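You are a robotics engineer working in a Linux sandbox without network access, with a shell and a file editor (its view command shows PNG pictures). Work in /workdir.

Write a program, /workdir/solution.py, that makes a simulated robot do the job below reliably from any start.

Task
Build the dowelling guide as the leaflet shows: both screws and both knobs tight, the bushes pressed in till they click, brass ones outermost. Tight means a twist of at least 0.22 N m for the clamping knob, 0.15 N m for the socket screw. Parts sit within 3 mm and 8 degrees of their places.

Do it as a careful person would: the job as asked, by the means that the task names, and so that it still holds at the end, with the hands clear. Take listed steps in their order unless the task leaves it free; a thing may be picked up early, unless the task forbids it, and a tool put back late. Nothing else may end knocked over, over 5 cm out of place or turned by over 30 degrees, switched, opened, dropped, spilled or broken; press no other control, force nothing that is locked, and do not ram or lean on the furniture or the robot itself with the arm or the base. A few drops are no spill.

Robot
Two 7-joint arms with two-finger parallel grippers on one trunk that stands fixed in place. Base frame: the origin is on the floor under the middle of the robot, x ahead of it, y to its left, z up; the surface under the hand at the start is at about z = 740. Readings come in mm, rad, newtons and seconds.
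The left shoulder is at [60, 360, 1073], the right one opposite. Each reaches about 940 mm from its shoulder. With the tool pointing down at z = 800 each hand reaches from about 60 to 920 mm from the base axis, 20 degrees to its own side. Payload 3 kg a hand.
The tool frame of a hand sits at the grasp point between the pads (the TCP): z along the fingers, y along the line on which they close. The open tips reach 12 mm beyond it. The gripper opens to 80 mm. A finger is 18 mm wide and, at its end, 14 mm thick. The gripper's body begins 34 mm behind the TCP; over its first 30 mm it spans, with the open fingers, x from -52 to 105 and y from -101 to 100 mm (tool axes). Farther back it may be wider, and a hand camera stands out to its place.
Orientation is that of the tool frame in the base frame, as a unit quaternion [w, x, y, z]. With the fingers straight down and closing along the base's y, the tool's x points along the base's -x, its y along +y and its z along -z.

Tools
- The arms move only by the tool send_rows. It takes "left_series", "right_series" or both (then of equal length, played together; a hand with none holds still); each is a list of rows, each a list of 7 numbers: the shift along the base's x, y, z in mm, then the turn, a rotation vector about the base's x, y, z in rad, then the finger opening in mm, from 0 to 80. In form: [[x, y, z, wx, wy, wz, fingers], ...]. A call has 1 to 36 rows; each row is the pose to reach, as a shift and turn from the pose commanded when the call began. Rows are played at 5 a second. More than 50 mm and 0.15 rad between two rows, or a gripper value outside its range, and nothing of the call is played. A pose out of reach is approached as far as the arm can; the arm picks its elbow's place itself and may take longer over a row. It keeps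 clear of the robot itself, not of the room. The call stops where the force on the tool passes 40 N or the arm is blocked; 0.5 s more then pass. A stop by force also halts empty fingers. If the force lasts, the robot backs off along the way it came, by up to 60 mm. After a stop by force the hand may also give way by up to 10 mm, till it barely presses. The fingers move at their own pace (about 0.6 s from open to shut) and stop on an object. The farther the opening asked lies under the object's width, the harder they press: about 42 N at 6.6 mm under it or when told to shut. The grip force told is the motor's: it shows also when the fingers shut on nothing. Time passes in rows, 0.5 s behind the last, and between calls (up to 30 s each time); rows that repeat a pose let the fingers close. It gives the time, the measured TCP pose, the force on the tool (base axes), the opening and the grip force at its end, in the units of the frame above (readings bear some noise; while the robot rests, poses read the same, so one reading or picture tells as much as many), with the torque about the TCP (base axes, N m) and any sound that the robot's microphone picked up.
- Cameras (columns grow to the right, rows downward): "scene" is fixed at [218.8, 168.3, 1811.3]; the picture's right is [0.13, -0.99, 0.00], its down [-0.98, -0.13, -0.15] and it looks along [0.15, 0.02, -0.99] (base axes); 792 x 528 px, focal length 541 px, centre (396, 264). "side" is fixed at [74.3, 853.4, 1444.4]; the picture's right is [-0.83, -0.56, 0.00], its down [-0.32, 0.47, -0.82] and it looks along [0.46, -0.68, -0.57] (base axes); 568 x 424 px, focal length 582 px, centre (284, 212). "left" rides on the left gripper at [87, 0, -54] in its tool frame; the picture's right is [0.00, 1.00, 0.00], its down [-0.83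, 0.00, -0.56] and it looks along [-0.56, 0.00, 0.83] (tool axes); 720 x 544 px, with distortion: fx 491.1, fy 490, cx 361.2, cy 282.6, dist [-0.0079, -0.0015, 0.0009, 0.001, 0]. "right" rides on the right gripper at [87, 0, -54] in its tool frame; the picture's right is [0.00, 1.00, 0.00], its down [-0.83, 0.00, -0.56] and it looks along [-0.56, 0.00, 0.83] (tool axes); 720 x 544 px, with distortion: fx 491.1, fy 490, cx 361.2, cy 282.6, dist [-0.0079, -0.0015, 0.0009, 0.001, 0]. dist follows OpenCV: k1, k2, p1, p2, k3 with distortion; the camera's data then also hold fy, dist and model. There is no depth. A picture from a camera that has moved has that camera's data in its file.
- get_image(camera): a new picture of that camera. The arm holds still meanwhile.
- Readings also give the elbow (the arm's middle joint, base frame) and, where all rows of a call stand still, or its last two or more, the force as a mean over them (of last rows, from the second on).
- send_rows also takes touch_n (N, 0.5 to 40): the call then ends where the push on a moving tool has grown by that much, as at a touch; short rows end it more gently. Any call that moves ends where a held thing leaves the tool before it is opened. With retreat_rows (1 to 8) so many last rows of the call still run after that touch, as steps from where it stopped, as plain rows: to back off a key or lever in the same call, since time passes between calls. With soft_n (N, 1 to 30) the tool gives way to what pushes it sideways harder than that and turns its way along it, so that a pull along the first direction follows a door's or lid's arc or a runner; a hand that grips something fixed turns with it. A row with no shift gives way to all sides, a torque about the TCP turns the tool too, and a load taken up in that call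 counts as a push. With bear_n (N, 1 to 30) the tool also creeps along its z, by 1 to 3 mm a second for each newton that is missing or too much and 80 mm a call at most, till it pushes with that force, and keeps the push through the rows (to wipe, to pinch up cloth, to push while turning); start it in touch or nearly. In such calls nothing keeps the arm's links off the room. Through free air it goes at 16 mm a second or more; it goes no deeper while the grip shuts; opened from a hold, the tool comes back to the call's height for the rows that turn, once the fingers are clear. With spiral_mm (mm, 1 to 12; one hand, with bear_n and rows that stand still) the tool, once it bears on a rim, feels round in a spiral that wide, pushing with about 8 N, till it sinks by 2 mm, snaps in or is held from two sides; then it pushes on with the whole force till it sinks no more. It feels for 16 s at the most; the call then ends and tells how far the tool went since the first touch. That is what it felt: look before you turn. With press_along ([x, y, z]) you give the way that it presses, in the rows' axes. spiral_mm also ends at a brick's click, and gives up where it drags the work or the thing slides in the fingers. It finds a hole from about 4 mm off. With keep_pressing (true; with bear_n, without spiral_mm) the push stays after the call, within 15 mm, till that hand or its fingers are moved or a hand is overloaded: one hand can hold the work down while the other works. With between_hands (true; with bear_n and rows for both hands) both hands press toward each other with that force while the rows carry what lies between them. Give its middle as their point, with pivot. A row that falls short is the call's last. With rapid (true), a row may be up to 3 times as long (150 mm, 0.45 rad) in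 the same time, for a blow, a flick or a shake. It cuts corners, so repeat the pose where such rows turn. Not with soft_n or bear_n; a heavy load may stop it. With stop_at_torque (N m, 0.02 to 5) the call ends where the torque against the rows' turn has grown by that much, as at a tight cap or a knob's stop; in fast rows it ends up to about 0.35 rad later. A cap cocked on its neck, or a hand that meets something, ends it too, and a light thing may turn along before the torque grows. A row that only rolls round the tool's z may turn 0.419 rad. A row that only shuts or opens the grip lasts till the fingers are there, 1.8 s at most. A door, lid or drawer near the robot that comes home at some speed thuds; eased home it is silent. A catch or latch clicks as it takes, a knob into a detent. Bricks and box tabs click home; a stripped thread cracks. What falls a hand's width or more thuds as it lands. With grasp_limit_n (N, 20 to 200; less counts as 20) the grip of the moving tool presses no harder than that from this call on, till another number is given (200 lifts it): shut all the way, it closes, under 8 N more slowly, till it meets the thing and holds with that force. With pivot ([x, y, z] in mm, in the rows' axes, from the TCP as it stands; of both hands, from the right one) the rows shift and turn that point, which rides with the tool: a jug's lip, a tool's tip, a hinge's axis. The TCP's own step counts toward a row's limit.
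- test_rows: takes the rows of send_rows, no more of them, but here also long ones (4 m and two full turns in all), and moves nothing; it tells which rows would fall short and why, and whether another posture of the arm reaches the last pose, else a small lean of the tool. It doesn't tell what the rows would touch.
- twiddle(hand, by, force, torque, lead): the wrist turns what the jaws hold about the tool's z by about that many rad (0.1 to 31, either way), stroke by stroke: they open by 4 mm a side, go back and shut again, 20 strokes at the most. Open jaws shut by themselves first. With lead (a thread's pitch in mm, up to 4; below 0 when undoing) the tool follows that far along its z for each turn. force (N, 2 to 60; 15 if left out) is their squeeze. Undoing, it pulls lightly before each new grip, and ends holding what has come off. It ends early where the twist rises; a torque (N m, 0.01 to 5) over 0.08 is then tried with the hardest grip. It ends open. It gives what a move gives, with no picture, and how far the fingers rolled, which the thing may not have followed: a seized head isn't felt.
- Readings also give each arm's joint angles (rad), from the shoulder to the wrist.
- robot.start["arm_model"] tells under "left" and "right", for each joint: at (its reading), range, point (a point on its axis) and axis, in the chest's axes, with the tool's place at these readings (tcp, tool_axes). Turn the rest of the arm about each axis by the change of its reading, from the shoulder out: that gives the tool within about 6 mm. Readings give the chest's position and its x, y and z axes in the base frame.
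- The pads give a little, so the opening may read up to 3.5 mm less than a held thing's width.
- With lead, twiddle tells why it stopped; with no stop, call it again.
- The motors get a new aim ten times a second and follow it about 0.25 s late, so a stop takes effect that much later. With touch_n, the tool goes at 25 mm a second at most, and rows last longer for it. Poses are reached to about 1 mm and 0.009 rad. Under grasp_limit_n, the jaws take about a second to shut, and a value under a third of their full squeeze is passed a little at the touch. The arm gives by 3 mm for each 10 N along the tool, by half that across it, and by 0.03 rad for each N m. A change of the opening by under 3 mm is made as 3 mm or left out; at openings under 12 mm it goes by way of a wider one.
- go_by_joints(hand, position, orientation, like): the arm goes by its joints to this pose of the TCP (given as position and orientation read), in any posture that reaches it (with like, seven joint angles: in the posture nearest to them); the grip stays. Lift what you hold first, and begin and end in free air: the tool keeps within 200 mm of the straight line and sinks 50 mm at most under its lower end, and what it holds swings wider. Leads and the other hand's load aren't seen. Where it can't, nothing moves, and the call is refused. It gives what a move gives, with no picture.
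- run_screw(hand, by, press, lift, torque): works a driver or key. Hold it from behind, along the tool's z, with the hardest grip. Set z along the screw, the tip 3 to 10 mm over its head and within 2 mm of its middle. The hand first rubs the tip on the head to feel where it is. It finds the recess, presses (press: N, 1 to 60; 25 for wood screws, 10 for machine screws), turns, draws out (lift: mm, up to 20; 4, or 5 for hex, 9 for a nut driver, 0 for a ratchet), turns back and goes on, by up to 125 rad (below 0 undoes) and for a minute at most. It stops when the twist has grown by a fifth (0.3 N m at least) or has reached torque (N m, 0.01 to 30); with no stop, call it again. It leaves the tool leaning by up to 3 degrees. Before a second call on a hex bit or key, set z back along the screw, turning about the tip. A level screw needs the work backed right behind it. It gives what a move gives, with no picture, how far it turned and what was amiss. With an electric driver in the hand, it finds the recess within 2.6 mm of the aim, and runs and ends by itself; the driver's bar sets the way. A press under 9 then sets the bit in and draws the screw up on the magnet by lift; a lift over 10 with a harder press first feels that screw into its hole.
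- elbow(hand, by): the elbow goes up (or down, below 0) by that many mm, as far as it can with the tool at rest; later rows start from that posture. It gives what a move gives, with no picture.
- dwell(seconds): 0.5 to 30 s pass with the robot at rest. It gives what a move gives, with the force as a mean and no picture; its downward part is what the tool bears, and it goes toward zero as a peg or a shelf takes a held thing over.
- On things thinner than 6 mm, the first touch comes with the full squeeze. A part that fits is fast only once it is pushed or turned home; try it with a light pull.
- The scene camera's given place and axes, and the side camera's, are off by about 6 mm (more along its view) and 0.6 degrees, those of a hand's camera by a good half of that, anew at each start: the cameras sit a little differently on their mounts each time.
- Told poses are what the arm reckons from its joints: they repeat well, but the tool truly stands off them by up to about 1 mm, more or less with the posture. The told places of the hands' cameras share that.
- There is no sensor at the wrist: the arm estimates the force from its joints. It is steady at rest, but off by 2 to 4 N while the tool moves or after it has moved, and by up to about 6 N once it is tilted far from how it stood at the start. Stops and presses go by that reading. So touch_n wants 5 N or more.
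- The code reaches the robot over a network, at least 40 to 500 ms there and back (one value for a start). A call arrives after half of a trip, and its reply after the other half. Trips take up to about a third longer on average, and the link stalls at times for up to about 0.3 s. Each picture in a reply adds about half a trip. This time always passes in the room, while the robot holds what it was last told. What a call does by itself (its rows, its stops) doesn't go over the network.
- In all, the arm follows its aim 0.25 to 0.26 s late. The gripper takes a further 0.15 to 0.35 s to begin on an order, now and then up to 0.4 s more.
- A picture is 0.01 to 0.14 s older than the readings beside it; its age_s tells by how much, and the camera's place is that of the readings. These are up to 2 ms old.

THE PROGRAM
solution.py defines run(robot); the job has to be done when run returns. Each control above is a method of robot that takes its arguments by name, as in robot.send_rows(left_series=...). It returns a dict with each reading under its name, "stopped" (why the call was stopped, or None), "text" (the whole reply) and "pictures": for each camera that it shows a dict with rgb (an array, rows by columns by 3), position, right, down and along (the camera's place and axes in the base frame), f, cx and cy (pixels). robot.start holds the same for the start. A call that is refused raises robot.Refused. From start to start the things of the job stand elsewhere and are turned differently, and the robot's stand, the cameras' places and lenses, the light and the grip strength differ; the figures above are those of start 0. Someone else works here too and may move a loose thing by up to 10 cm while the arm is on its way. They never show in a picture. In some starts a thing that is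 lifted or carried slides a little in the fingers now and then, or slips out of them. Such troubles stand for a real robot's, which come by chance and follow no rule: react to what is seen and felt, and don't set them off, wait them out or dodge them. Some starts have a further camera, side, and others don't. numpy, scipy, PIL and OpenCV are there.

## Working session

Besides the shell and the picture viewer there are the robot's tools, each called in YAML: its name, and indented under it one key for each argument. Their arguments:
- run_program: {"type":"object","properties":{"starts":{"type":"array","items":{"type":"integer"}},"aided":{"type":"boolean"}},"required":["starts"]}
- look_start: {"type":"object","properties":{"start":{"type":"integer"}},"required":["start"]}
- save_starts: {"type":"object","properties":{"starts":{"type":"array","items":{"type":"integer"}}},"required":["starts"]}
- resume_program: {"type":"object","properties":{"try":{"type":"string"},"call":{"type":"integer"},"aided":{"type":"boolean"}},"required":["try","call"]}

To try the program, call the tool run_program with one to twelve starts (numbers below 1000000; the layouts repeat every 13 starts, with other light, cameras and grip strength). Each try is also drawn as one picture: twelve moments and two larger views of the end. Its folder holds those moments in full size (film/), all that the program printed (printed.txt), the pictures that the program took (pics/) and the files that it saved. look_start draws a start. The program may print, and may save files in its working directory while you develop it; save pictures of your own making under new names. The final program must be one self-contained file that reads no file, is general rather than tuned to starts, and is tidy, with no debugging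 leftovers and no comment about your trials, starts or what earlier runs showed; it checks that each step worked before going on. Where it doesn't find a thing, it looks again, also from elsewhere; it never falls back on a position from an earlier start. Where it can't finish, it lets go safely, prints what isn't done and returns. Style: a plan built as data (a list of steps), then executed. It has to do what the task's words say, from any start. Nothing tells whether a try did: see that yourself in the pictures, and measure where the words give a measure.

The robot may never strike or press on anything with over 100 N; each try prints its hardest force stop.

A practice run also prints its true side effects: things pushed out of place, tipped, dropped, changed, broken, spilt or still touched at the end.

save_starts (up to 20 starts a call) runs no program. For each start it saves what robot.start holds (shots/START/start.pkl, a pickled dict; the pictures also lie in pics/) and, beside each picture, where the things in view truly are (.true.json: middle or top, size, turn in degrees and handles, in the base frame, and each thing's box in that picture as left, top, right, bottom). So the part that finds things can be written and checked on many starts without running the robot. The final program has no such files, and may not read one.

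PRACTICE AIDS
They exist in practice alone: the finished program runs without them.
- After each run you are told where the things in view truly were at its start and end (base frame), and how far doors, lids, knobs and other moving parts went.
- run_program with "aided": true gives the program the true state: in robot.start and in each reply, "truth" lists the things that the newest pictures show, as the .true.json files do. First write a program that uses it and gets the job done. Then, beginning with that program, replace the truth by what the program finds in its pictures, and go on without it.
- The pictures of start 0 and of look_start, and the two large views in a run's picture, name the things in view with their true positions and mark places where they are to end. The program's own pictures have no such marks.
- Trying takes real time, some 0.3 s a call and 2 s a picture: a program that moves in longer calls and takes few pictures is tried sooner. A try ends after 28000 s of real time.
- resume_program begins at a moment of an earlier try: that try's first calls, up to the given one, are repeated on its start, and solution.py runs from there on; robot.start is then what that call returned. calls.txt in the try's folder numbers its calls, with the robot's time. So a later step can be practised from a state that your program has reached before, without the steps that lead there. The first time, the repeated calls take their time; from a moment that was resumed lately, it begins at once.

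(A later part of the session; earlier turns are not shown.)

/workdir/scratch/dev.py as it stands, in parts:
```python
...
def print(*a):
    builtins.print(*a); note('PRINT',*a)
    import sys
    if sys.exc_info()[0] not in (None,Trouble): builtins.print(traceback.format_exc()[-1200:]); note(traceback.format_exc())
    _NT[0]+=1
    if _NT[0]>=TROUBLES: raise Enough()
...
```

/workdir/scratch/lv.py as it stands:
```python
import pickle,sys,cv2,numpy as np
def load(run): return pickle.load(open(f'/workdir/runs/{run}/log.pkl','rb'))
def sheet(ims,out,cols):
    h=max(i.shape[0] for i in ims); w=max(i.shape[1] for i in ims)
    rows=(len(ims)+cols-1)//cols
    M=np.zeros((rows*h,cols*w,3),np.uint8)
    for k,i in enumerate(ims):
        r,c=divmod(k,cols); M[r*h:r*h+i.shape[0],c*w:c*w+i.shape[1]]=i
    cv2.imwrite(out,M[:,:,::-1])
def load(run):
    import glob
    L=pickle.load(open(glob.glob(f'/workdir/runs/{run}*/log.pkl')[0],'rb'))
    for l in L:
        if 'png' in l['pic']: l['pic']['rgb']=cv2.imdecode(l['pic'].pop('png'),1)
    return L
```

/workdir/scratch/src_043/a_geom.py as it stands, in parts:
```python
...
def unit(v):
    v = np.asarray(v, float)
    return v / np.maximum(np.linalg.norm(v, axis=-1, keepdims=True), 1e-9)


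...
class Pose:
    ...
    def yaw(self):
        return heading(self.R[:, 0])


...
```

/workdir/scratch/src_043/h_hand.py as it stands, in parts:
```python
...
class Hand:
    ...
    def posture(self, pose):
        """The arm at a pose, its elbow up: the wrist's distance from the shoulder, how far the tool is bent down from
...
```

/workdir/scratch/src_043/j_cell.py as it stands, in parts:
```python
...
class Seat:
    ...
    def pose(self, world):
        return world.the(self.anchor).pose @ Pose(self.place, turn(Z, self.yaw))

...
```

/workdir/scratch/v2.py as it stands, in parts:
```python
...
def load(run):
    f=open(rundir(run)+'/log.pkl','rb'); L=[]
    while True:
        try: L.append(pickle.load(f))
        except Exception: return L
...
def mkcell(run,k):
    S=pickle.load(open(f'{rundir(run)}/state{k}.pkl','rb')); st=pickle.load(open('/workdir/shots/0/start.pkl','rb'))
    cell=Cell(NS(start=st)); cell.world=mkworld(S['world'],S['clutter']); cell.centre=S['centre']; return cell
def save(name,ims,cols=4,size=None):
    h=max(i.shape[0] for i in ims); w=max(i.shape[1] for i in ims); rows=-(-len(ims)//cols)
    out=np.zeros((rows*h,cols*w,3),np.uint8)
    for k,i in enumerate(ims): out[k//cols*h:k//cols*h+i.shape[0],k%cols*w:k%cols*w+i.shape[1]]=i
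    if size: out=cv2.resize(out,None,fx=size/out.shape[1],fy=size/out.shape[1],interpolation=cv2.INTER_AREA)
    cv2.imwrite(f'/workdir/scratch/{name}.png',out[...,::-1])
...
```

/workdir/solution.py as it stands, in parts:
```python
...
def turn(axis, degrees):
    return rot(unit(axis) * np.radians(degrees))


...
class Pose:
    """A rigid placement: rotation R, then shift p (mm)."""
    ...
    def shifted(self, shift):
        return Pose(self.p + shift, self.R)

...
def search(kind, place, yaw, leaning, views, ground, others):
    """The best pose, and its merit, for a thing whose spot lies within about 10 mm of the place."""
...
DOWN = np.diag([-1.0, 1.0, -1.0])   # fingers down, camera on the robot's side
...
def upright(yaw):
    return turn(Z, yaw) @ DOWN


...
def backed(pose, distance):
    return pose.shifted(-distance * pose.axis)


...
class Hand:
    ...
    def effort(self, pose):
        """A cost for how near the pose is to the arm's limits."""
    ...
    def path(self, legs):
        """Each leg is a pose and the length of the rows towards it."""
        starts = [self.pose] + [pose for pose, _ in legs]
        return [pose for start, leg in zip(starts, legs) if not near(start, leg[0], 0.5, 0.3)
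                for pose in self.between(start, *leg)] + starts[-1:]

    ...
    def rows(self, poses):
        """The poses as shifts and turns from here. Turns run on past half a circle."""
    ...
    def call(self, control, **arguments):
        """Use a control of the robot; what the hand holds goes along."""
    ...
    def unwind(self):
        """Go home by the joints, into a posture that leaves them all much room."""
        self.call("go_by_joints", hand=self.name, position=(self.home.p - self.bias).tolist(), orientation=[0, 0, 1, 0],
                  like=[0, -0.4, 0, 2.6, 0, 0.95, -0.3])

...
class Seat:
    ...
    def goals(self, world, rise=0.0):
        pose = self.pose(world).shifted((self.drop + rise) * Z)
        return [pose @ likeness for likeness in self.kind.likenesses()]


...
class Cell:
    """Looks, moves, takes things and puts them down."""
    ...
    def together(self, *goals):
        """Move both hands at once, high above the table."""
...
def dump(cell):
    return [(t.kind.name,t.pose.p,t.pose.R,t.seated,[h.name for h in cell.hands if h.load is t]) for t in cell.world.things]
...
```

```bash
cd /workdir && cat scratch/v2.py; cat scratch/z7.py; grep -h "would fall short" runs/04[0-3]_*/trace.txt runs/038_*/trace.txt | sed -E 's/.*\(row [0-9]+: ([^;]*);.*/\1/' | sort | uniq -c | sort -rn | head
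```

```text
import sys,glob,time,pickle; sys.path.insert(0,'/workdir/scratch')
from lv import sheet
import cv2; cv2.setNumThreads(1)
for f in sorted(glob.glob('/workdir/src/[a-z]_*.py')): exec(compile(open(f).read(),f,'exec'))
from types import SimpleNamespace as NS
np.set_printoptions(suppress=True,linewidth=200,precision=2)
KN={k.name:k for k in KINDS}
NAMES={'work board':'board','base':'guide base','stand':'stand','washer rest':'rest','guide plate':'blue','stop bar':'stop bar','hex key':'hex key','knob':'knob','socket screw':'socket screw','washer':'wide washer','brass bush':'brass','steel bush':'steel','spacer':'spacer'}
def draw(v,shape,pose,s=3,pad=15,size=None,others=()):
    P,uv,_=outline(shape,pose,v,others)
    if len(P)<2: return np.zeros((10,10,3),np.uint8)
    lo=np.maximum(uv.min(0).astype(int)-pad,0); hi=np.minimum(uv.max(0).astype(int)+pad,(v.width,v.height))
    if (hi<=lo+2).any(): return np.zeros((10,10,3),np.uint8)
    if size: s=size/max(hi-lo)
    im=cv2.resize(v.rgb[lo[1]:hi[1],lo[0]:hi[0]],None,fx=s,fy=s,interpolation=cv2.INTER_CUBIC)
    for q in ((uv-lo+0.5)*s-0.5): cv2.circle(im,(int(round(q[0]*16)),int(round(q[1]*16))),10,(0,255,0),-1,cv2.LINE_AA,4)
    return im
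def rundir(run): return (glob.glob(f'/workdir/runs/{run}') or glob.glob(f'/workdir/runs/{run}*'))[0]
def load(run):
    f=open(rundir(run)+'/log.pkl','rb'); L=[]
    while True:
        try: L.append(pickle.load(f))
        except Exception: return L
def mkview(l,cal=None):
    pic=dict(l['pic']); pic['rgb']=cv2.imdecode(pic.pop('png'),1); m,b,w=cal or l['cal']
    v=View(pic,NS(width=l['st'][l['cam']+'_grip_width'],mount=m,bias=b,white=w)); v.cam=l['cam']; v.tag=l['tag']; return v
def mkworld(dump,clutter=None):
    w=World(); w.things=[Thing(KN[n],Pose(p,R),s) for n,p,R,s,h in dump]
    if clutter is not None: w.clutter=clutter.astype(np.float32)
    return w
def truths(L):
    T={}
    for l in L:
        for t in l['truth'] or []: T[(t['name'],tuple(np.round(np.array(t['centre'])/8)))]=t
    return list(T.values())
def err(th,T):
    c=[t for t in T if NAMES[th.kind.name] in t['name']]
    if not c: return ''
    t=min(c,key=lambda t:np.linalg.norm(t['centre']-th.middle)); return f"err{(th.middle-t['centre']).round(1)} yaw {t['yaw']} tilt {t['tilt']}"
def say(th,T=()): return f"{th.kind.name:13s} {th.middle.round(1)} yaw {th.pose.yaw:.1f} tilt {th.pose.tilt:.1f} {err(th,T)}"
def mkcell(run,k):
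    S=pickle.load(open(f'{rundir(run)}/state{k}.pkl','rb')); st=pickle.load(open('/workdir/shots/0/start.pkl','rb'))
    cell=Cell(NS(start=st)); cell.world=mkworld(S['world'],S['clutter']); cell.centre=S['centre']; return cell
def save(name,ims,cols=4,size=None):
    h=max(i.shape[0] for i in ims); w=max(i.shape[1] for i in ims); rows=-(-len(ims)//cols)
    out=np.zeros((rows*h,cols*w,3),np.uint8)
    for k,i in enumerate(ims): out[k//cols*h:k//cols*h+i.shape[0],k%cols*w:k%cols*w+i.shape[1]]=i
    if size: out=cv2.resize(out,None,fx=size/out.shape[1],fy=size/out.shape[1],interpolation=cv2.INTER_AREA)
    cv2.imwrite(f'/workdir/scratch/{name}.png',out[...,::-1])
def relimg(h):
    im=cv2.applyColorMap(np.clip((h-740)*3,0,255).astype(np.uint8),cv2.COLORMAP_TURBO)[...,::-1]
    return im[100:800,100:1200][::-1,::-1]
def pairsof(run,k):
    L=load(run); V=[mkview(l) for l in L if l['tag']=='photograph'][16*k:16*k+16]
    return L,list(zip(V[::2],V[1::2]))
exec(open('/workdir/scratch/v2.py').read())
def mv(m): return f"cost {m.cost:.1f} {m.hand.name} p{m.tool.p} lean {180-m.tool.tilt:.0f} held{m.held.p} psi {180-m.held.tilt:.0f} w {m.width} o {m.opening}" if m.tool else 'NONE'
for run,k in (('042_start166',1),('042_start166',2),('041_start153',2),('040_start140',2),('038_start127',2)):
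    cell=mkcell(run,k); w=cell.world
    for t in w.things: t.pose=t.pose@Pose()@Pose()@Pose()
    seat=PLAN[k][2]
    th,m=cell.first_choice(cell.spares(seat),seat); print(run,k,say(th),mv(m))
    if m.cost>AWKWARD:
        r=cell.plan_drag(th); print('   drag',r and (r[0].name,r[1].p,r[2]))
     40 the arm would meet the other arm
     12 the arm would meet the robot's body
     10 joint 2, 4 at its end (1 is at the shoulder)
      4 joint 1 at its end (1 is at the shoulder)
      2 joint 4 at its end (1 is at the shoulder)
      1 joint 2, 7 at its end (1 is at the shoulder)
```

```bash
cd /workdir && for r in 040_start141 042_start154 038_start128; do echo == $r; grep -E "^(STEP (18|21)|plan_pick|plan_drag)|test " runs/$r/trace.txt | awk '/^STEP 18/{f=1} f' | cut -c1-200 | sed -E 's/row [0-9, ]+ \(/(/' | head -16; grep "brass bush" runs/$r/trace.txt | head -2 | cut -c1-140; done; echo; grep -h "test " runs/041_start146/trace.txt runs/042_start159/trace.txt runs/038_start120/trace.txt -B1 | sed -E 's/row [0-9, ]+ \(/(/' | cut -c1-190 | head -40
```

```text
== 040_start141
STEP 18 press a brass bush in call 728 t 1420.8 real 2470
plan_pick cost 6.9 left p[569.6 210.1 776. ] lean 0 yaw -106 held[ 0.6  2.4 24. ] psi 0 w 19.8 o 31.8 moved [0. 0. 0.]  cpu 4.8
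plan_pick cost 11.9 left p[514.  202.  775.9] lean 8 yaw -105 held[ 0.  0. 24.] psi 0 w 19.8 o 31.8 moved [0. 0. 0.]  cpu 8.3
plan_pick cost 6.8 right p[400.1 235.6 776. ] lean 0 yaw 90 held[ 0.  0. 24.] psi 0 w 19.8 o 31.8 moved [0. 0. 0.]  cpu 3.9
plan_pick cost 5.8 left p[ 383.  -114.4  776. ] lean 0 yaw -106 held[ 0.  0. 24.] psi 0 w 19.8 o 31.8 moved [0. 0. 0.]  cpu 3.1
plan_pick cost 7.4 right p[400.  235.5 775.4] lean 0 yaw 90 held[ 0.  0. 24.] psi 0 w 19.8 o 31.8 moved [0. 0. 0.]  cpu 3.3
STEP 21 press a brass bush in call 833 t 1613.5 real 2745
plan_pick cost 85.5 right p[261.8 331.  755.8] lean 15 yaw 91 held[ 0.   6.7 14.9] psi 90 w 19.8 o 31.8 moved [0. 0. 0.]  cpu 9.8
plan_pick cost 86.4 right p[261.9 330.5 755.3] lean 17 yaw 90 held[ 0.   5.7 14.9] psi 90 w 19.8 o 31.8 moved [0. 0. 0.]  cpu 13.4
plan_pick cost 47.4 right p[340.1 223.2 767.7] lean 0 yaw 90 held[ 0.   5.7 -2.5] psi 90 w 14 o 26 moved [0. 0. 0.]  cpu 8.9
plan_pick cost 47.4 right p[340.9 223.7 766.2] lean 0 yaw 90 held[ 0.   5.7 -2.5] psi 90 w 14 o 26 moved [0. 0. 0.]  cpu 5.5
plan_pick cost 47.5 right p[341.  222.6 766.8] lean 1 yaw 90 held[ 0.   5.7 -2.5] psi 90 w 14 o 26 moved [0. 0. 0.]  cpu 7.1
      brass bush [568.9 207.6 761.9] yaw -0.9 tilt 0.0 err[-0.1  0.6 -0.1] yaw 21.0 tilt 0
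      brass bush [261.9 327.9 748.1] yaw 89.7 tilt 75.5 err[-0.1  0.9 -0.9] yaw 7.0 tilt 73  [1.01, 1.01, 1.01, 1.08, 0.68, 0.76] cpu 21.6
== 042_start154
      brass bush [569.  207.9 761.9] yaw -1.1 tilt 0.0 err[-0.   0.9 -0.1] yaw 21.0 tilt 0
      brass bush [261.9 328.2 746.6] yaw 89.9 tilt 74.3 err[-0.1  1.2 -2.4] yaw 7.0 tilt 73  [1.0, 1.01, 1.01, 1.12, 0.8, 0.77] cpu 27.4
== 038_start128
STEP 18 press a brass bush in call 662 t 1162.0 real 1969
plan_pick cost 6.4 left p[569.4 207.6 774.8] lean 2 yaw -100 held[ 0.  0. 24.] psi 0 w 19.8 o 31.8 moved [0. 0. 0.]  cpu 3.4
plan_pick cost 5.6 left p[570.6 206.7 776. ] lean 0 yaw -28 held[ 0.  0. 24.] psi 0 w 19.8 o 31.8 moved [0. 0. 0.]  cpu 2.2
plan_pick cost 12.9 left p[515.1 210.  774.3] lean 6 yaw -94 held[-7.5  0.  24. ] psi 0 w 19.8 o 35.8 moved [0. 0. 0.]  cpu 7.7
plan_pick cost 12.2 left p[516.7 201.4 774.8] lean 14 yaw -105 held[ 0.  0. 24.] psi 0 w 19.8 o 39.8 moved [0. 0. 0.]  cpu 6.7
plan_pick cost 6.8 right p[400.1 235.3 776. ] lean 0 yaw 90 held[ 0.  0. 24.] psi 0 w 19.8 o 31.8 moved [0. 0. 0.]  cpu 3.6
plan_pick cost 5.7 left p[ 383.4 -114.6  776. ] lean 0 yaw -103 held[ 0.  0. 24.] psi 0 w 19.8 o 31.8 moved [0. 0. 0.]  cpu 2.7
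plan_pick cost 7.4 right p[400.8 235.1 774.8] lean 0 yaw 90 held[ 0.  0. 24.] psi 0 w 19.8 o 31.8 moved [0. 0. 0.]  cpu 3.1
plan_pick cost 7.3 right p[400.1 235.3 776. ] lean 0 yaw 90 held[ 0.  0. 24.] psi 0 w 19.8 o 31.8 moved [0. 0. 0.]  cpu 3.3
plan_pick cost 7.4 right p[400.1 235.9 775.9] lean 0 yaw 90 held[ 0.  0. 24.] psi 0 w 19.8 o 31.8 moved [0. 0. 0.]  cpu 3.5
plan_pick cost 7.3 right p[400.1 235.3 776. ] lean 0 yaw 90 held[ 0.  0. 24.] psi 0 w 19.8 o 31.8 moved [0. 0. 0.]  cpu 3.5
plan_pick cost 7.4 right p[400.6 236.2 776. ] lean 0 yaw 90 held[ 0.  0. 24.] psi 0 w 19.8 o 31.8 moved [0. 0. 0.]  cpu 3.6
STEP 21 press a brass bush in call 809 t 1408.5 real 2336
plan_pick cost 76.3 right p[262.9 319.7 758.5] lean 16 yaw 91 held[0.  8.7 4.9] psi 90 w 19.8 o 24.8 moved [0. 0. 0.]  cpu 15.7
plan_pick cost 86.1 right p[262.4 330.6 755.3] lean 16 yaw 90 held[ 0.   5.7 14.9] psi 90 w 19.8 o 31.8 moved [0. 0. 0.]  cpu 9.1
plan_pick cost 47.6 right p[340.2 222.9 768.1] lean 1 yaw 90 held[ 0.   5.7 -2.5] psi 90 w 14 o 26 moved [0. 0. 0.]  cpu 8.8
      brass bush [569.9 207.6 760.8] yaw -0.1 tilt 2.0 err[ 0.9  0.6 -1.2] yaw 21.0 tilt 0
      brass bush [262.8 326.9 751.4] yaw 90.3 tilt 74.2 err[ 0.8 -0.1  2.4] yaw 7.0 tilt 73  [1.06, 1.06, 1.06, 1.03, 0.71, 0.71] cpu 21.7

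plan_pick cost 15.0 right p[264.9 324.5 768.2] lean 24 yaw 63 held[ 0.   0.  18.7] psi 0 w 30 o 42 moved [0. 0. 0.]  cpu 0.7
   #378 test right hand would fall short: (row 8: the arm would meet the other arm; short by 4.0 mm and 0.14 rad; no clear posture reaches the l
--
   #381 835.9 go_b r 0  p[440.0, -470.1, 1039.8] F[0.3, 0.9, 0.4] T0.04 w29.1 
   #382 test right hand would fall short: (row 19: the arm would meet the other arm; short by 29.0 mm and 0.035 rad; no clear posture reaches the last
--
plan_pick cost 16.1 right p[261.8 317.9 766.6] lean 24 yaw 243 held[-7.5  0.  18.7] psi 0 w 30 o 42 moved [0. 0. 0.]  cpu 0.8
   #392 test right hand would fall short: (row 11: the arm would meet the other arm; short by 1.0 mm and 0.175 rad; no clear posture reaches the last pose
--
   #395 861.5 go_b r 0  p[440.1, -469.9, 1040.0] F[-0.2, -0.2, -0.3] T-0.04 w29.1 
   #396 test right hand would fall short: (row 17: the arm would meet the other arm; short by 49.0 mm and 0.262 rad; no clear posture reaches the last pose from here; it does wit
--
plan_pick cost 20.0 right p[264.1 323.8 773.9] lean 18 yaw 154 held[ 0.   1.8 24.4] psi 8 w 30 o 38 moved [0. 0. 0.]  cpu 1.3
   #406 test right hand would fall short: (row 21: the arm would meet the other arm; short by 0.0 mm and 0.052 rad; another posture of the arm reaches the last pose)
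--
   #409 893.3 go_b r 0  p[440.1, -469.9, 1040.4] F[0.3, 0.0, 0.9] T-0.06 w29.1 
   #410 test right hand would fall short: (row 23: the arm would meet the other arm; short by 24.0 mm and 0.087 rad; another posture of the arm reaches the last pose)
--
   #345 pic 80 right inspect
   #346 test right hand would fall short: (row 12: the arm would meet the other arm; short by 1.0 mm and 0.122 rad; no clear posture reaches the last pose from here; it does with the tool tu
--
   #349 733.3 go_b r 0  p[439.6, -469.8, 1040.2] F[1.4, -2.0, 1.3] T0.1 w29.0 
   #350 test right hand would fall short: (row 20: the arm would meet the other arm; short by 31.0 mm and 0.07 rad; no clear posture reaches the last pose from here; it does with the tool tu
--
   #353 pic 81 right inspect
   #354 test right hand would fall short: (row 10: the arm would meet the other arm; short by 0.0 mm and 0.105 rad; no clear posture reaches the last pose from here; it does with the tool tu
--
   #357 753.8 go_b r 0  p[439.8, -469.7, 1039.6] F[-0.6, -0.7, 1.0] T0.03 w29.0 
   #358 test right hand would fall short: (row 20: the arm would meet the other arm; short by 31.0 mm and 0.087 rad; no clear posture reaches the last pose from here; it does with the tool t
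--
   #450 pic 119 right inspect
   #451 test right hand would fall short: (row 12: the arm would meet the other arm; short by 0.0 mm and 0.052 rad; no clear posture reaches the last pose from here; it does with the tool tu
--
   #454 1093.5 go_b r 0  p[440.6, -470.5, 1040.4] F[1.5, 0.8, -0.4] T-0.13 w28.9 
   #455 test right hand would fall short: (row 20: the arm would meet the other arm; short by 31.0 mm and 0.07 rad; no clear posture reaches the last pose from here; it does with the tool tu
--
   #458 pic 120 right inspect
   #459 test right hand would fall short: (row 10: the arm would meet the other arm; short by 1.0 mm and 0.122 rad; no clear posture reaches the last pose from here; it does with the tool tu
--
   #462 1114.6 go_b r 0  p[440.4, -469.9, 1039.8] F[1.3, 1.2, 1.1] T-0.13 w28.9 
```

```bash
cd /workdir && python3 - <<'E'
import pickle,numpy as np
np.set_printoptions(suppress=True,linewidth=200,precision=2)
st=pickle.load(open('shots/0/start.pkl','rb'))
for k,v in st['arm_model']['left'].items(): print(k,np.array(v))
E
grep -n "go_b" runs/043_start167/trace.txt | head -6 | cut -c1-200; ls runs/043_start167 runs/043_start167/film | head -40
```

```text
at [-0.17 -0.27  0.02  2.36  0.01  1.05 -0.15]
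range [[-2.86  2.86]
 [-1.73  1.73]
 [-2.86  2.86]
 [ 0.1   3.04]
 [-2.86  2.86]
 [-0.58  3.12]
 [-3.65  2.08]]
point [[ 60.  360.    0. ]
 [ 60.  360.    0. ]
 [-22.2 345.8 304.8]
 [ 56.5 357.6 326.6]
 [426.6 414.4 207.9]
 [426.6 414.4 207.9]
 [513.5 427.9 100.9]]
axis [[ 0.    0.   -1.  ]
 [-0.17  0.99  0.  ]
 [ 0.26  0.04 -0.96]
 [-0.15  0.99  0.01]
 [-0.86 -0.13  0.5 ]
 [-0.15  0.99  0.  ]
 [ 0.   -0.    1.  ]]
slides [False False False False False False False]
tcp [513.5 428.    0.9]
tool_axes [[-1. -0.  0.]
 [-0.  1.  0.]
 [-0.  0. -1.]]
241:   #187 401.4 go_b l 0  p[440.2, 470.6, 1040.1] F[0.2, -3.0, 0.2] T0.09 w25.0 
531:   #409 832.7 go_b l 0  p[439.6, 470.3, 1039.5] F[0.0, -0.5, 0.8] T0.1 w43.0 
865:   #681 1266.6 go_b l 0  p[439.9, 470.6, 1039.9] F[1.3, -0.6, 0.2] T0.01 w31.7 
1032:   #808 1491.6 go_b r 0  p[440.0, -470.7, 1039.7] F[0.0, 0.0, -1.1] T0.17 w30.0 
1037:   #811 1508.1 go_b r 0  p[440.0, -470.7, 1039.7] F[0.0, 0.0, -1.0] T0.18 w30.0 
1045:   #819 1541.7 go_b r 0  p[440.5, -470.8, 1040.0] F[0.8, 1.8, 0.0] T0.26 w30.0 
runs/043_start167:
calls.txt
film
film.png
log.pkl
pics
printed.txt
solution.py
state1.pkl
state10.pkl
state11.pkl
state12.pkl
state13.pkl
state14.pkl
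state15.pkl
state16.pkl
state17.pkl
state18.pkl
state19.pkl
state2.pkl
state20.pkl
state21.pkl
state22.pkl
state3.pkl
state4.pkl
state5.pkl
state6.pkl
state7.pkl
state8.pkl
state9.pkl
trace.txt

runs/043_start167/film:
00_0s.png
01_60s.png
02_173s.png
03_255s.png
04_401s.png
05_627s.png
06_976s.png
```

```bash
cd /workdir && cat src/*.py > solution.py && cat >> solution.py <<'E'

def run(robot):
    import collections, re
    cell=Cell(robot); L,R=cell.hands
    cell.together(L.home,R.home); L.unwind(); R.unwind()
    rng=np.random.default_rng(1); goals=[]
    while len(goals)<45:
        p=(rng.uniform(235,275),rng.uniform(300,345),758)
        g=Pose(p,turn(turn(Z,rng.uniform(0,360))@X,rng.choice([0,10,18,25,35]))@upright(rng.uniform(0,360)))
        if R.effort(g)<9: goals.append(g)
    for home in ((440,470,1040),(440,560,1040),(400,620,1040),(440,620,1100),(340,680,1040)):
        for h in cell.hands: h.home=Pose((home[0],home[1]*h.side,home[2]),DOWN)
        cell.together(L.home,R.home); L.unwind(); R.unwind()
        C=collections.Counter()
        for g in goals:
            over=backed(g,42); up=Pose((*over.p[:2],880),g.R)
            poses=R.path([(up,42),(over,12),(g,25),(g.shifted(60*Z),25)])
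            t=R.call("test_rows",right_series=R.rows(poses[::-1][::1+len(poses)//36][::-1]))["text"]
            m=re.search(r'\(row \d+: ([^;]*)',t); C[m.group(1)[:40] if 'fall short' in t else 'ok']+=1
        print(home,dict(C),[np.round(L.readings[h.name+"_joint angles"],2).tolist() for h in cell.hands])
E
```

```text
(no output)
```

run_program:
  starts: [11]
  aided: true

```text
start 11: the program ran to its end; ended at 71 s after 243 calls; force stops 0; side effects: none; picture: runs/044_start11/film.png
truly, at the start (base frame, mm): dowelling guide base middle [481.0, 65.0, 788.0], turned -90.0 degrees; aluminium stop bar middle [590.0, 47.0, 761.0], turned 70.0 degrees; blue guide plate middle [382.0, 65.0, 757.0], turned -90.0 degrees; spacer block middle [252.0, 50.0, 754.0], turned -141.0 degrees; wide washer middle [492.0, 250.0, 767.0], turned -90.0 degrees; spacer block middle [261.0, -65.0, 758.0], turned -62.0 degrees; wide washer middle [548.0, 250.0, 767.0], turned -90.0 degrees; clamping knob middle [346.0, 297.0, 765.0], turned 134.0 degrees; socket screw middle [565.0, -55.0, 757.0], turned -51.0 degrees; clamping knob middle [305.0, -157.0, 765.0], turned -31.0 degrees; socket screw middle [250.0, -125.0, 747.0], turned 147.0 degrees; brass bush middle [569.0, 207.0, 762.0], turned 21.0 degrees; steel bush middle [513.0, 202.0, 762.0], turned 28.0 degrees; steel bush middle [383.0, -115.0, 762.0], turned -98.0 degrees; brass bush middle [262.0, 327.0, 749.0], turned 7.0 degrees; t-handle hex key middle [582.0, -125.0, 810.0], turned -90.0 degrees
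truly, at the end (base frame, mm): dowelling guide base middle [481.0, 65.0, 788.0], turned -90.0 degrees; aluminium stop bar middle [590.0, 47.0, 761.0], turned 70.0 degrees; blue guide plate middle [382.0, 65.0, 757.0], turned -90.0 degrees; spacer block middle [252.0, 50.0, 754.0], turned -141.0 degrees; wide washer middle [492.0, 250.0, 767.0], turned -90.0 degrees; spacer block middle [261.0, -65.0, 758.0], turned -62.0 degrees; wide washer middle [548.0, 250.0, 767.0], turned -90.0 degrees; clamping knob middle [346.0, 297.0, 765.0], turned 134.0 degrees; socket screw middle [565.0, -55.0, 757.0], turned -51.0 degrees; clamping knob middle [305.0, -157.0, 765.0], turned -31.0 degrees; socket screw middle [250.0, -125.0, 747.0], turned 147.0 degrees; brass bush middle [569.0, 207.0, 762.0], turned 21.0 degrees; steel bush middle [513.0, 202.0, 762.0], turned 28.0 degrees; steel bush middle [383.0, -115.0, 762.0], turned -98.0 degrees; brass bush middle [262.0, 327.0, 749.0], turned 7.0 degrees; forked post middle [330.0, -511.0, 750.0], turned 0.0 degrees
(440, 470, 1040) {'ok': 34, 'the arm would meet the other arm': 10, "the arm would meet the robot's body": 1} [[-0.17, -0.43, -0.11, 2.6, -0.05, 0.97, -0.24], [-0.14, -0.43, -0.13, 2.6, -0.07, 0.98, -0.22]]
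(440, 560, 1040) {'ok': 28, 'the arm would meet the other arm': 16, "the arm would meet the robot's body": 1} [[-0.24, -0.33, -0.24, 2.5, -0.09, 0.97, -0.41], [-0.21, -0.33, -0.26, 2.5, -0.1, 0.96, -0.4]]
(400, 620, 1040) {'ok': 27, 'the arm would meet the other arm': 17, "the arm would meet the robot's body": 1} [[-0.31, -0.34, -0.33, 2.5, -0.13, 0.97, -0.55], [-0.28, -0.35, -0.36, 2.5, -0.15, 0.97, -0.54]]
(440, 620, 1100) {'ok': 27, 'the arm would meet the other arm': 17, "the arm would meet the robot's body": 1} [[-0.28, -0.3, -0.3, 2.3, -0.1, 1.13, -0.52], [-0.25, -0.3, -0.33, 2.3, -0.11, 1.13, -0.52]]
(340, 680, 1040) {'ok': 16, 'the arm would meet the other arm': 22, 'joint 1 at its end (1 is at the shoulder': 1, 'joint 2, 4 at its end (1 is at the shoul': 3, "the arm would meet the robot's body": 3} [[-0.39, -0.37, -0.45, 2.51, -0.19, 0.98, -0.7], [-0.36, -0.37, -0.47, 2.5, -0.2, 0.98, -0.7]]
```

```bash
cd /workdir && cat src/*.py > solution.py && cat >> solution.py <<'E'

def run(robot):
    import collections, re, pickle
    cell=Cell(robot); L,R=cell.hands
    cell.together(L.home,R.home); L.unwind(); R.unwind()
    rng=np.random.default_rng(1); goals=[]; out=[]
    while len(goals)<70:
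        p=(rng.uniform(230,290),rng.uniform(270,350),758)
        g=Pose(p,turn(turn(Z,rng.uniform(0,360))@X,rng.choice([0,10,18,25,35]))@upright(rng.uniform(0,360)))
        if R.effort(g)<12: goals.append(g)
    for home in ((440,470,1040),(400,620,1040),(520,470,1100),(520,360,1150)):
        L.home=Pose(home,DOWN)
        cell.together(L.home,R.home); L.unwind()
        C=collections.Counter()
        for g in goals:
            over=backed(g,42); up=Pose((*over.p[:2],880),g.R)
            poses=R.path([(up,42),(over,12),(g,25),(g.shifted(60*Z),25)]); poses=poses[::-1][::1+len(poses)//36][::-1]
            t=R.call("test_rows",right_series=R.rows(poses))["text"]
            m=re.search(r'\(row (\d+): ([^;]*)',t); C[m.group(2)[:40] if 'fall short' in t else 'ok']+=1
            out.append((home,g.p,g.R,[(q.p,q.R) for q in poses],t))
        print(home,dict(C))
    pickle.dump(out,open('reach.pkl','wb'))
E
```

```text
(no output)
```

run_program:
  starts: [11]
  aided: true

```text
start 11: the program ran to its end; ended at 78 s after 291 calls; force stops 0; side effects: none; picture: runs/045_start11/film.png
truly, at the start (base frame, mm): dowelling guide base middle [481.0, 65.0, 788.0], turned -90.0 degrees; aluminium stop bar middle [590.0, 47.0, 761.0], turned 70.0 degrees; blue guide plate middle [382.0, 65.0, 757.0], turned -90.0 degrees; spacer block middle [252.0, 50.0, 754.0], turned -141.0 degrees; wide washer middle [492.0, 250.0, 767.0], turned -90.0 degrees; spacer block middle [261.0, -65.0, 758.0], turned -62.0 degrees; wide washer middle [548.0, 250.0, 767.0], turned -90.0 degrees; clamping knob middle [346.0, 297.0, 765.0], turned 134.0 degrees; socket screw middle [565.0, -55.0, 757.0], turned -51.0 degrees; clamping knob middle [305.0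, -157.0, 765.0], turned -31.0 degrees; socket screw middle [250.0, -125.0, 747.0], turned 147.0 degrees; brass bush middle [569.0, 207.0, 762.0], turned 21.0 degrees; steel bush middle [513.0, 202.0, 762.0], turned 28.0 degrees; steel bush middle [383.0, -115.0, 762.0], turned -98.0 degrees; brass bush middle [262.0, 327.0, 749.0], turned 7.0 degrees; t-handle hex key middle [582.0, -125.0, 810.0], turned -90.0 degrees
truly, at the end (base frame, mm): dowelling guide base middle [481.0, 65.0, 788.0], turned -90.0 degrees; aluminium stop bar middle [590.0, 47.0, 761.0], turned 70.0 degrees; blue guide plate middle [382.0, 65.0, 757.0], turned -90.0 degrees; spacer block middle [252.0, 50.0, 754.0], turned -141.0 degrees; wide washer middle [492.0, 250.0, 767.0], turned -90.0 degrees; spacer block middle [261.0, -65.0, 758.0], turned -62.0 degrees; wide washer middle [548.0, 250.0, 767.0], turned -90.0 degrees; clamping knob middle [346.0, 297.0, 765.0], turned 134.0 degrees; socket screw middle [565.0, -55.0, 757.0], turned -51.0 degrees; clamping knob middle [305.0, -157.0, 765.0], turned -31.0 degrees; socket screw middle [250.0, -125.0, 747.0], turned 147.0 degrees; brass bush middle [569.0, 207.0, 762.0], turned 21.0 degrees; steel bush middle [513.0, 202.0, 762.0], turned 28.0 degrees; steel bush middle [383.0, -115.0, 762.0], turned -98.0 degrees; brass bush middle [262.0, 327.0, 749.0], turned 7.0 degrees; crest rail middle [498.0, -506.0, 747.0], turned 0.0 degrees
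(440, 470, 1040) {'ok': 48, 'the arm would meet the other arm': 16, "the arm would meet the robot's body": 6}
(400, 620, 1040) {'ok': 45, 'the arm would meet the other arm': 20, "the arm would meet the robot's body": 5}
(520, 470, 1100) {'ok': 45, 'the arm would meet the other arm': 20, "the arm would meet the robot's body": 5}
(520, 360, 1150) {'ok': 50, 'the arm would meet the other arm': 13, "the arm would meet the robot's body": 7}
```

```bash
cd /workdir && cat > scratch/z8.py <<'E'
exec(open('/workdir/scratch/v2.py').read())
import re
out=pickle.load(open('/workdir/runs/045_start11/reach.pkl','rb'))
cell=mkcell('043_start167',21); L,R=cell.hands
def wrist(hand,pose):
    axis, flange = pose.axis, pose.p - 207 * pose.axis - hand.shoulder
    forearm = flange * (1, 1, 0)
    for _ in range(2):
        w = flange - 88 * unit(forearm - (forearm @ axis) * axis)
        reach, outward = np.linalg.norm(w), unit(w * (1, 1, 0))
        dip = np.arccos(np.clip((reach ** 2 + 47600) / (786 * reach), -1, 1)) - np.arcsin(w[2] / reach) + 0.21
        forearm = np.cos(dip) * outward - np.sin(dip) * Z
    return w+hand.shoulder
rows=[]
n=70
for k in range(n):
    home,p,Rm,poses,t=out[k]; g=Pose(p,Rm)
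    res=''.join('.' if 'fall short' not in out[k+n*j][4] else 'A' if 'other arm' in out[k+n*j][4].split(';')[0] else 'B' for j in range(4))
    m=re.search(r'\(row (\d+)',t)
    q=Pose(*poses[int(m.group(1))-1]) if m else g
    fl=g.p-207*g.axis
    rows.append((fl[0],f"{res} goal{p.round()} flange{fl.round()} wrist{wrist(R,g).round()} yaw {R.yaw(g):.0f} post{np.round(R.posture(g))} eff {R.effort(g):.1f} row {m and m.group(1)}/{len(poses)} {(q.p-207*q.axis).round() if m else ''}"))
for _,r in sorted(rows): print(r)
E
timeout 100 python3 scratch/z8.py
```

```text
AAAA goal[236. 347. 758.] flange[117. 345. 928.] wrist[156. 271. 954.] yaw 122 post[649.  37. -34. 161.] eff 3.6 row 18/35 [ 141.  228. 1082.]
AAAA goal[268. 300. 758.] flange[162. 354. 928.] wrist[177. 275. 962.] yaw 127 post[655.  57. -33. 147.] eff 3.7 row 18/35 [ 182.  246. 1082.]
AAAA goal[232. 285. 758.] flange[175. 314. 955.] wrist[186. 228. 971.] yaw 57 post[610.  44. -17. 141.] eff 3.2 row 19/33 [ 177.  281. 1086.]
AAAA goal[255. 343. 758.] flange[187. 289. 946.] wrist[237. 218. 944.] yaw 80 post[618.  17. -14. 153.] eff 5.1 row 21/34 [ 173.  278. 1068.]
AAAA goal[281. 280. 758.] flange[194. 289. 946.] wrist[224. 208. 963.] yaw 141 post[601.  33. -25. 151.] eff 2.6 row 21/35 [ 188.  256. 1077.]
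AAAA goal[262. 287. 758.] flange[200. 276. 955.] wrist[226. 192. 958.] yaw 100 post[587.  27. -16. 146.] eff 2.9 row 19/32 [ 187.  273. 1077.]
BBBB goal[252. 314. 758.] flange[212. 236. 946.] wrist[287. 189. 941.] yaw 1 post[608.  11.  -2. 121.] eff 10.1 row 27/33 [204. 220. 984.]
BBBB goal[246. 293. 758.] flange[214. 276. 962.] wrist[215. 189. 955.] yaw 46 post[582.  27.  -7. 133.] eff 3.2 row 26/33 [ 207.  273. 1015.]
.... goal[276. 318. 758.] flange[217. 215. 928.] wrist[278. 257. 975.] yaw 180 post[662.  14.  -6. 136.] eff 6.3 row None/21 
AAAA goal[266. 334. 758.] flange[220. 378. 955.] wrist[214. 292. 973.] yaw 274 post[678.  61. -16. 131.] eff 7.6 row 18/26 [ 228.  319. 1091.]
BBBB goal[231. 309. 758.] flange[225. 274. 962.] wrist[200. 191. 947.] yaw 103 post[582.  23.   1. 119.] eff 3.3 row 27/33 [ 223.  267. 1003.]
AAAA goal[266. 339. 758.] flange[231. 343. 962.] wrist[226. 255. 963.] yaw 217 post[646.  43. -10. 130.] eff 4.0 row 16/22 [ 223.  344. 1072.]
.... goal[288. 307. 758.] flange[233. 273. 955.] wrist[256. 188. 947.] yaw 139 post[596.  21. -11. 141.] eff 3.9 row None/34 
.... goal[247. 283. 758.] flange[235. 220. 955.] wrist[192. 147. 929.] yaw 42 post[544.   8.   1. 112.] eff 10.4 row None/32 
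.... goal[237. 286. 758.] flange[237. 286. 965.] wrist[213. 201. 965.] yaw 113 post[592.  36.   0. 120.] eff 2.4 row None/33 
.... goal[273. 328. 758.] flange[239. 316. 962.] wrist[234. 228. 956.] yaw 226 post[624.  34.  -8. 130.] eff 3.8 row None/22 
AAAA goal[232. 312. 758.] flange[241. 347. 962.] wrist[220. 263. 977.] yaw 231 post[650.  57.   0. 121.] eff 4.8 row 17/23 [ 243.  354. 1072.]
AAAB goal[242. 313. 758.] flange[242. 313. 965.] wrist[219. 228. 965.] yaw -15 post[618.  40.   0. 120.] eff 5.8 row 20/33 [ 242.  313. 1087.]
.... goal[242. 291. 758.] flange[242. 291. 965.] wrist[218. 206. 965.] yaw 175 post[598.  37.   0. 119.] eff 2.6 row None/18 
BBBB goal[243. 281. 758.] flange[243. 281. 965.] wrist[219. 196. 965.] yaw 1 post[588.  36.   0. 119.] eff 4.0 row 28/32 [243. 281. 965.]
.... goal[243. 296. 758.] flange[243. 296. 965.] wrist[219. 211. 965.] yaw 126 post[602.  38.   0. 119.] eff 2.6 row None/33 
AAA. goal[242. 289. 758.] flange[243. 325. 962.] wrist[223. 241. 977.] yaw 172 post[630.  53.  -2. 122.] eff 3.3 row 13/19 [ 243.  333. 1072.]
AAAA goal[244. 337. 758.] flange[244. 337. 965.] wrist[221. 252. 965.] yaw -9 post[642.  44.   0. 120.] eff 5.8 row 21/34 [ 244.  337. 1087.]
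AAAA goal[236. 300. 758.] flange[246. 335. 962.] wrist[223. 251. 977.] yaw 151 post[640.  55.   0. 120.] eff 3.4 row 21/34 [ 248.  342. 1084.]
AAAA goal[288. 284. 758.] flange[247. 332. 955.] wrist[240. 246. 974.] yaw 14 post[640.  54. -15. 130.] eff 4.9 row 19/32 [ 238.  342. 1077.]
.... goal[252. 275. 758.] flange[252. 275. 965.] wrist[226. 190. 965.] yaw 25 post[585.  35.   0. 118.] eff 2.9 row None/32 
AAAA goal[274. 322. 758.] flange[252. 350. 962.] wrist[238. 264. 972.] yaw 12 post[657.  53.  -8. 125.] eff 5.1 row 20/33 [ 248.  356. 1084.]
BAAB goal[253. 320. 758.] flange[253. 320. 965.] wrist[229. 235. 965.] yaw 13 post[628.  42.   0. 119.] eff 4.2 row 29/33 [253. 320. 965.]
.AA. goal[235. 287. 758.] flange[253. 318. 962.] wrist[227. 236. 977.] yaw 167 post[626.  52.   3. 117.] eff 3.2 row None/18 
AAA. goal[289. 347. 758.] flange[253. 353. 962.] wrist[244. 265. 963.] yaw 195 post[661.  46. -10. 128.] eff 4.0 row 14/20 [ 246.  354. 1072.]
.... goal[255. 278. 758.] flange[255. 278. 965.] wrist[230. 194. 965.] yaw 137 post[590.  36.   0. 118.] eff 2.4 row None/32 
.AA. goal[232. 306. 758.] flange[258. 331. 962.] wrist[228. 249. 976.] yaw 172 post[639.  53.   5. 115.] eff 3.5 row None/19 
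.... goal[262. 332. 758.] flange[262. 332. 965.] wrist[238. 247. 965.] yaw 220 post[642.  44.   0. 119.] eff 4.3 row None/21 
.... goal[264. 320. 758.] flange[264. 320. 965.] wrist[238. 235. 965.] yaw 144 post[631.  42.   0. 118.] eff 3.2 row None/33 
.... goal[267. 290. 758.] flange[267. 290. 965.] wrist[240. 206. 965.] yaw 230 post[604.  38.   0. 117.] eff 4.0 row None/22 
.AA. goal[272. 295. 758.] flange[267. 358. 955.] wrist[248. 277. 981.] yaw 141 post[670.  67.  -6. 122.] eff 4.0 row None/34 
BBBB goal[240. 343. 758.] flange[270. 323. 962.] wrist[228. 246. 960.] yaw 113 post[639.  40.  10. 109.] eff 3.4 row 30/34 [270. 323. 962.]
.... goal[273. 292. 758.] flange[273. 292. 965.] wrist[246. 208. 965.] yaw 63 post[608.  39.   0. 117.] eff 2.8 row None/32 
.... goal[248. 306. 758.] flange[275. 282. 962.] wrist[228. 208. 959.] yaw 145 post[603.  33.   9. 105.] eff 2.7 row None/34 
.... goal[276. 326. 758.] flange[276. 326. 965.] wrist[249. 242. 965.] yaw 135 post[640.  44.   0. 118.] eff 3.4 row None/33 
.... goal[252. 321. 758.] flange[276. 348. 962.] wrist[246. 266. 976.] yaw 181 post[660.  57.   4. 115.] eff 4.0 row None/19 
.... goal[263. 310. 758.] flange[280. 342. 962.] wrist[252. 260. 977.] yaw 207 post[656.  57.   2. 116.] eff 4.3 row None/21 
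.... goal[242. 278. 758.] flange[281. 329. 955.] wrist[251. 250. 981.] yaw 49 post[646.  63.   6. 113.] eff 3.7 row None/32 
.... goal[287. 282. 758.] flange[283. 346. 955.] wrist[262. 265. 981.] yaw 52 post[663.  66.  -7. 121.] eff 4.0 row None/32 
.... goal[237. 307. 758.] flange[285. 234. 946.] wrist[202. 205. 955.] yaw 222 post[594.  18.  18.  80.] eff 7.6 row None/23 
.... goal[285. 336. 758.] flange[285. 336. 965.] wrist[258. 252. 965.] yaw 238 post[653.  46.   0. 117.] eff 5.4 row None/22 
.... goal[256. 325. 758.] flange[286. 305. 962.] wrist[241. 229. 961.] yaw 7 post[626.  38.  10. 106.] eff 3.9 row None/33 
.... goal[287. 322. 758.] flange[287. 322. 965.] wrist[259. 238. 965.] yaw 19 post[640.  44.   0. 117.] eff 4.2 row None/33 
.... goal[263. 304. 758.] flange[288. 278. 962.] wrist[239. 205. 958.] yaw -12 post[604.  33.   9. 104.] eff 4.2 row None/33 
.... goal[288. 322. 758.] flange[288. 322. 965.] wrist[260. 238. 965.] yaw 126 post[640.  44.   0. 117.] eff 3.4 row None/33 
.... goal[263. 316. 758.] flange[290. 292. 962.] wrist[243. 217. 959.] yaw 200 post[616.  35.   9. 105.] eff 3.6 row None/21 
.... goal[283. 295. 758.] flange[292. 232. 955.] wrist[223. 179. 941.] yaw 22 post[578.  15.   7.  94.] eff 4.6 row None/32 
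.... goal[238. 301. 758.] flange[292. 335. 955.] wrist[256. 258. 978.] yaw 151 post[655.  61.  12. 110.] eff 3.7 row None/35 
.... goal[274. 299. 758.] flange[294. 360. 955.] wrist[268. 280. 982.] yaw 132 post[679.  71.   0. 117.] eff 4.2 row None/33 
.... goal[262. 283. 758.] flange[297. 289. 962.] wrist[255. 212. 971.] yaw 151 post[613.  45.   9. 107.] eff 2.9 row None/34 
.... goal[278. 347. 758.] flange[307. 326. 962.] wrist[263. 250. 960.] yaw 174 post[653.  42.  10. 107.] eff 3.8 row None/19 
.... goal[271. 284. 758.] flange[310. 335. 955.] wrist[278. 258. 981.] yaw 94 post[661.  66.   5. 112.] eff 3.8 row None/32 
.... goal[247. 333. 758.] flange[311. 333. 955.] wrist[265. 260. 970.] yaw -13 post[661.  54.  17. 104.] eff 5.4 row None/33 
.... goal[285. 311. 758.] flange[319. 323. 962.] wrist[280. 245. 973.] yaw 175 post[651.  53.   8. 109.] eff 3.8 row None/19 
.... goal[235. 309. 758.] flange[320. 289. 946.] wrist[260. 227. 966.] yaw 48 post[630.  45.  25.  92.] eff 3.2 row None/33 
.... goal[290. 289. 758.] flange[326. 291. 962.] wrist[281. 216. 970.] yaw 93 post[625.  46.   9. 105.] eff 3.1 row None/32 
.... goal[273. 337. 758.] flange[336. 350. 955.] wrist[294. 274. 973.] yaw 230 post[683.  63.  15. 106.] eff 6.3 row None/23 
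.... goal[275. 305. 758.] flange[337. 289. 955.] wrist[281. 223. 967.] yaw 6 post[632.  44.  18.  97.] eff 3.8 row None/33 
.... goal[270. 325. 758.] flange[345. 280. 946.] wrist[277. 226. 960.] yaw 24 post[635.  37.  25.  87.] eff 3.4 row None/33 
.... goal[266. 291. 758.] flange[353. 299. 946.] wrist[302. 232. 972.] yaw 35 post[648.  58.  22.  97.] eff 3.7 row None/32 
.... goal[261. 346. 758.] flange[354. 273. 928.] wrist[279. 234. 952.] yaw 112 post[645.  31.  33.  76.] eff 3.5 row None/34 
.... goal[278. 337. 758.] flange[357. 298. 946.] wrist[293. 239. 960.] yaw 226 post[653.  43.  25.  90.] eff 6.5 row None/23 
.... goal[245. 331. 758.] flange[360. 303. 928.] wrist[301. 246. 958.] yaw 23 post[662.  53.  35.  88.] eff 4.0 row None/34 
.... goal[279. 307. 758.] flange[365. 320. 946.] wrist[318. 251. 972.] yaw -19 post[671.  64.  21.  99.] eff 5.7 row None/33 
.... goal[275. 275. 758.] flange[378. 216. 928.] wrist[303. 183. 961.] yaw 198 post[606.  34.  35.  72.] eff 4.8 row None/23 
```

```bash
cd /workdir && cat src/*.py > solution.py && cat >> solution.py <<'E'

def run(robot):
    import collections, re, pickle
    cell=Cell(robot); L,R=cell.hands
    cell.together(L.home,R.home); L.unwind(); R.unwind()
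    rng=np.random.default_rng(2); out=[]
    for H in (L,R):
        C=collections.Counter()
        while sum(C.values())<300:
            p=(rng.uniform(225,320),rng.uniform(-330,350) if rng.random()<0.6 else H.side*rng.uniform(230,360),758)
            g=Pose(p,turn(turn(Z,rng.uniform(0,360))@X,rng.choice([0,10,18,25,35,44]))@upright(rng.uniform(0,360)))
            if not H.effort(g)<20: continue
            over=backed(g,42); up=Pose((*over.p[:2],880),g.R)
            poses=H.path([(up,42),(over,12),(g,25),(g.shifted(60*Z),25)]); poses=poses[::-1][::1+len(poses)//36][::-1]
            t=H.call("test_rows",**{H.name+'_series':H.rows(poses)})["text"]
            m=re.search(r'\(row (\d+): ([^;]*)',t); C[m.group(2)[:40] if 'fall short' in t else 'ok']+=1
            out.append((H.name,g.p,g.R,[(q.p,q.R) for q in poses],t))
        print(H.name,dict(C))
    pickle.dump(out,open('reach.pkl','wb'))
E
```

```text
(no output)
```

run_program:
  starts: [11]
  aided: true

```text
start 11: the program ran to its end; ended at 137 s after 603 calls; force stops 0; side effects: none; picture: runs/046_start11/film.png
truly, at the start (base frame, mm): dowelling guide base middle [481.0, 65.0, 788.0], turned -90.0 degrees; aluminium stop bar middle [590.0, 47.0, 761.0], turned 70.0 degrees; blue guide plate middle [382.0, 65.0, 757.0], turned -90.0 degrees; spacer block middle [252.0, 50.0, 754.0], turned -141.0 degrees; wide washer middle [492.0, 250.0, 767.0], turned -90.0 degrees; spacer block middle [261.0, -65.0, 758.0], turned -62.0 degrees; wide washer middle [548.0, 250.0, 767.0], turned -90.0 degrees; clamping knob middle [346.0, 297.0, 765.0], turned 134.0 degrees; socket screw middle [565.0, -55.0, 757.0], turned -51.0 degrees; clamping knob middle [305.0, -157.0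, 765.0], turned -31.0 degrees; socket screw middle [250.0, -125.0, 747.0], turned 147.0 degrees; brass bush middle [569.0, 207.0, 762.0], turned 21.0 degrees; steel bush middle [513.0, 202.0, 762.0], turned 28.0 degrees; steel bush middle [383.0, -115.0, 762.0], turned -98.0 degrees; brass bush middle [262.0, 327.0, 749.0], turned 7.0 degrees; t-handle hex key middle [582.0, -125.0, 810.0], turned -90.0 degrees
truly, at the end (base frame, mm): dowelling guide base middle [481.0, 65.0, 788.0], turned -90.0 degrees; aluminium stop bar middle [590.0, 47.0, 761.0], turned 70.0 degrees; blue guide plate middle [382.0, 65.0, 757.0], turned -90.0 degrees; spacer block middle [252.0, 50.0, 754.0], turned -141.0 degrees; wide washer middle [492.0, 250.0, 767.0], turned -90.0 degrees; spacer block middle [261.0, -65.0, 758.0], turned -62.0 degrees; wide washer middle [548.0, 250.0, 767.0], turned -90.0 degrees; clamping knob middle [346.0, 297.0, 765.0], turned 134.0 degrees; socket screw middle [565.0, -55.0, 757.0], turned -51.0 degrees; clamping knob middle [305.0, -157.0, 765.0], turned -31.0 degrees; socket screw middle [250.0, -125.0, 747.0], turned 147.0 degrees; brass bush middle [569.0, 207.0, 762.0], turned 21.0 degrees; steel bush middle [513.0, 202.0, 762.0], turned 28.0 degrees; steel bush middle [383.0, -115.0, 762.0], turned -98.0 degrees; brass bush middle [262.0, 327.0, 749.0], turned 7.0 degrees; cork rubbing block middle [372.0, 473.0, 758.0], turned -82.0 degrees
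left {'ok': 186, 'the arm would meet the other arm': 16, 'joint 4 at its end (1 is at the shoulder': 7, 'joint 2, 4 at its end (1 is at the shoul': 69, "the arm would meet the robot's body": 18, 'joint 4, 7 at its end (1 is at the shoul': 3, 'joint 3, 7 at its end (1 is at the shoul': 1}
right {'joint 2, 4 at its end (1 is at the shoul': 51, 'ok': 200, "the arm would meet the robot's body": 23, 'joint 4 at its end (1 is at the shoulder': 9, 'the arm would meet the other arm': 13, 'joint 1, 7 at its end (1 is at the shoul': 1, 'joint 4, 7 at its end (1 is at the shoul': 2, 'joint 2, 4, 7 at its end (1 is at the sh': 1}
```

```bash
cd /workdir && cat > scratch/z9.py <<'E'
exec(open('/workdir/scratch/v2.py').read())
import re
from PIL import Image, ImageDraw
out=pickle.load(open('/workdir/runs/046_start11/reach.pkl','rb'))
cell=mkcell('043_start167',21); H=dict(zip(('left','right'),cell.hands))
im=Image.new('RGB',(1500,560),'white'); d=ImageDraw.Draw(im)
for x in range(100,451,50): d.line([(0,(x-80)*1.4),(1500,(x-80)*1.4)],fill='#ddd'); d.text((2,(x-80)*1.4),str(x),fill='black')
for y in range(-500,501,100): d.line([(750+y*1.4,0),(750+y*1.4,560)],fill='#ddd'); d.text((752+y*1.4,2),str(y),fill='black')
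for name,p,Rm,poses,t in out:
    h=H[name]; g=Pose(p,Rm); fl=g.p-207*g.axis; m=re.search(r'\(row (\d+): ([^;]*)',t)
    why=m.group(2) if 'fall short' in t else ''
    c='#0a0' if not why else 'red' if 'other arm' in why else 'orange' if 'body' in why else 'blue'
    u,v=750+fl[1]*h.side*1.4,(fl[0]-80)*1.4; r=2 if not why else 4
    d.ellipse([u-r,v-r,u+r,v+r],fill=c)
im.save('/workdir/scratch/o.png')
E
timeout 100 python3 scratch/z9.py
```

```text
(no output)
```

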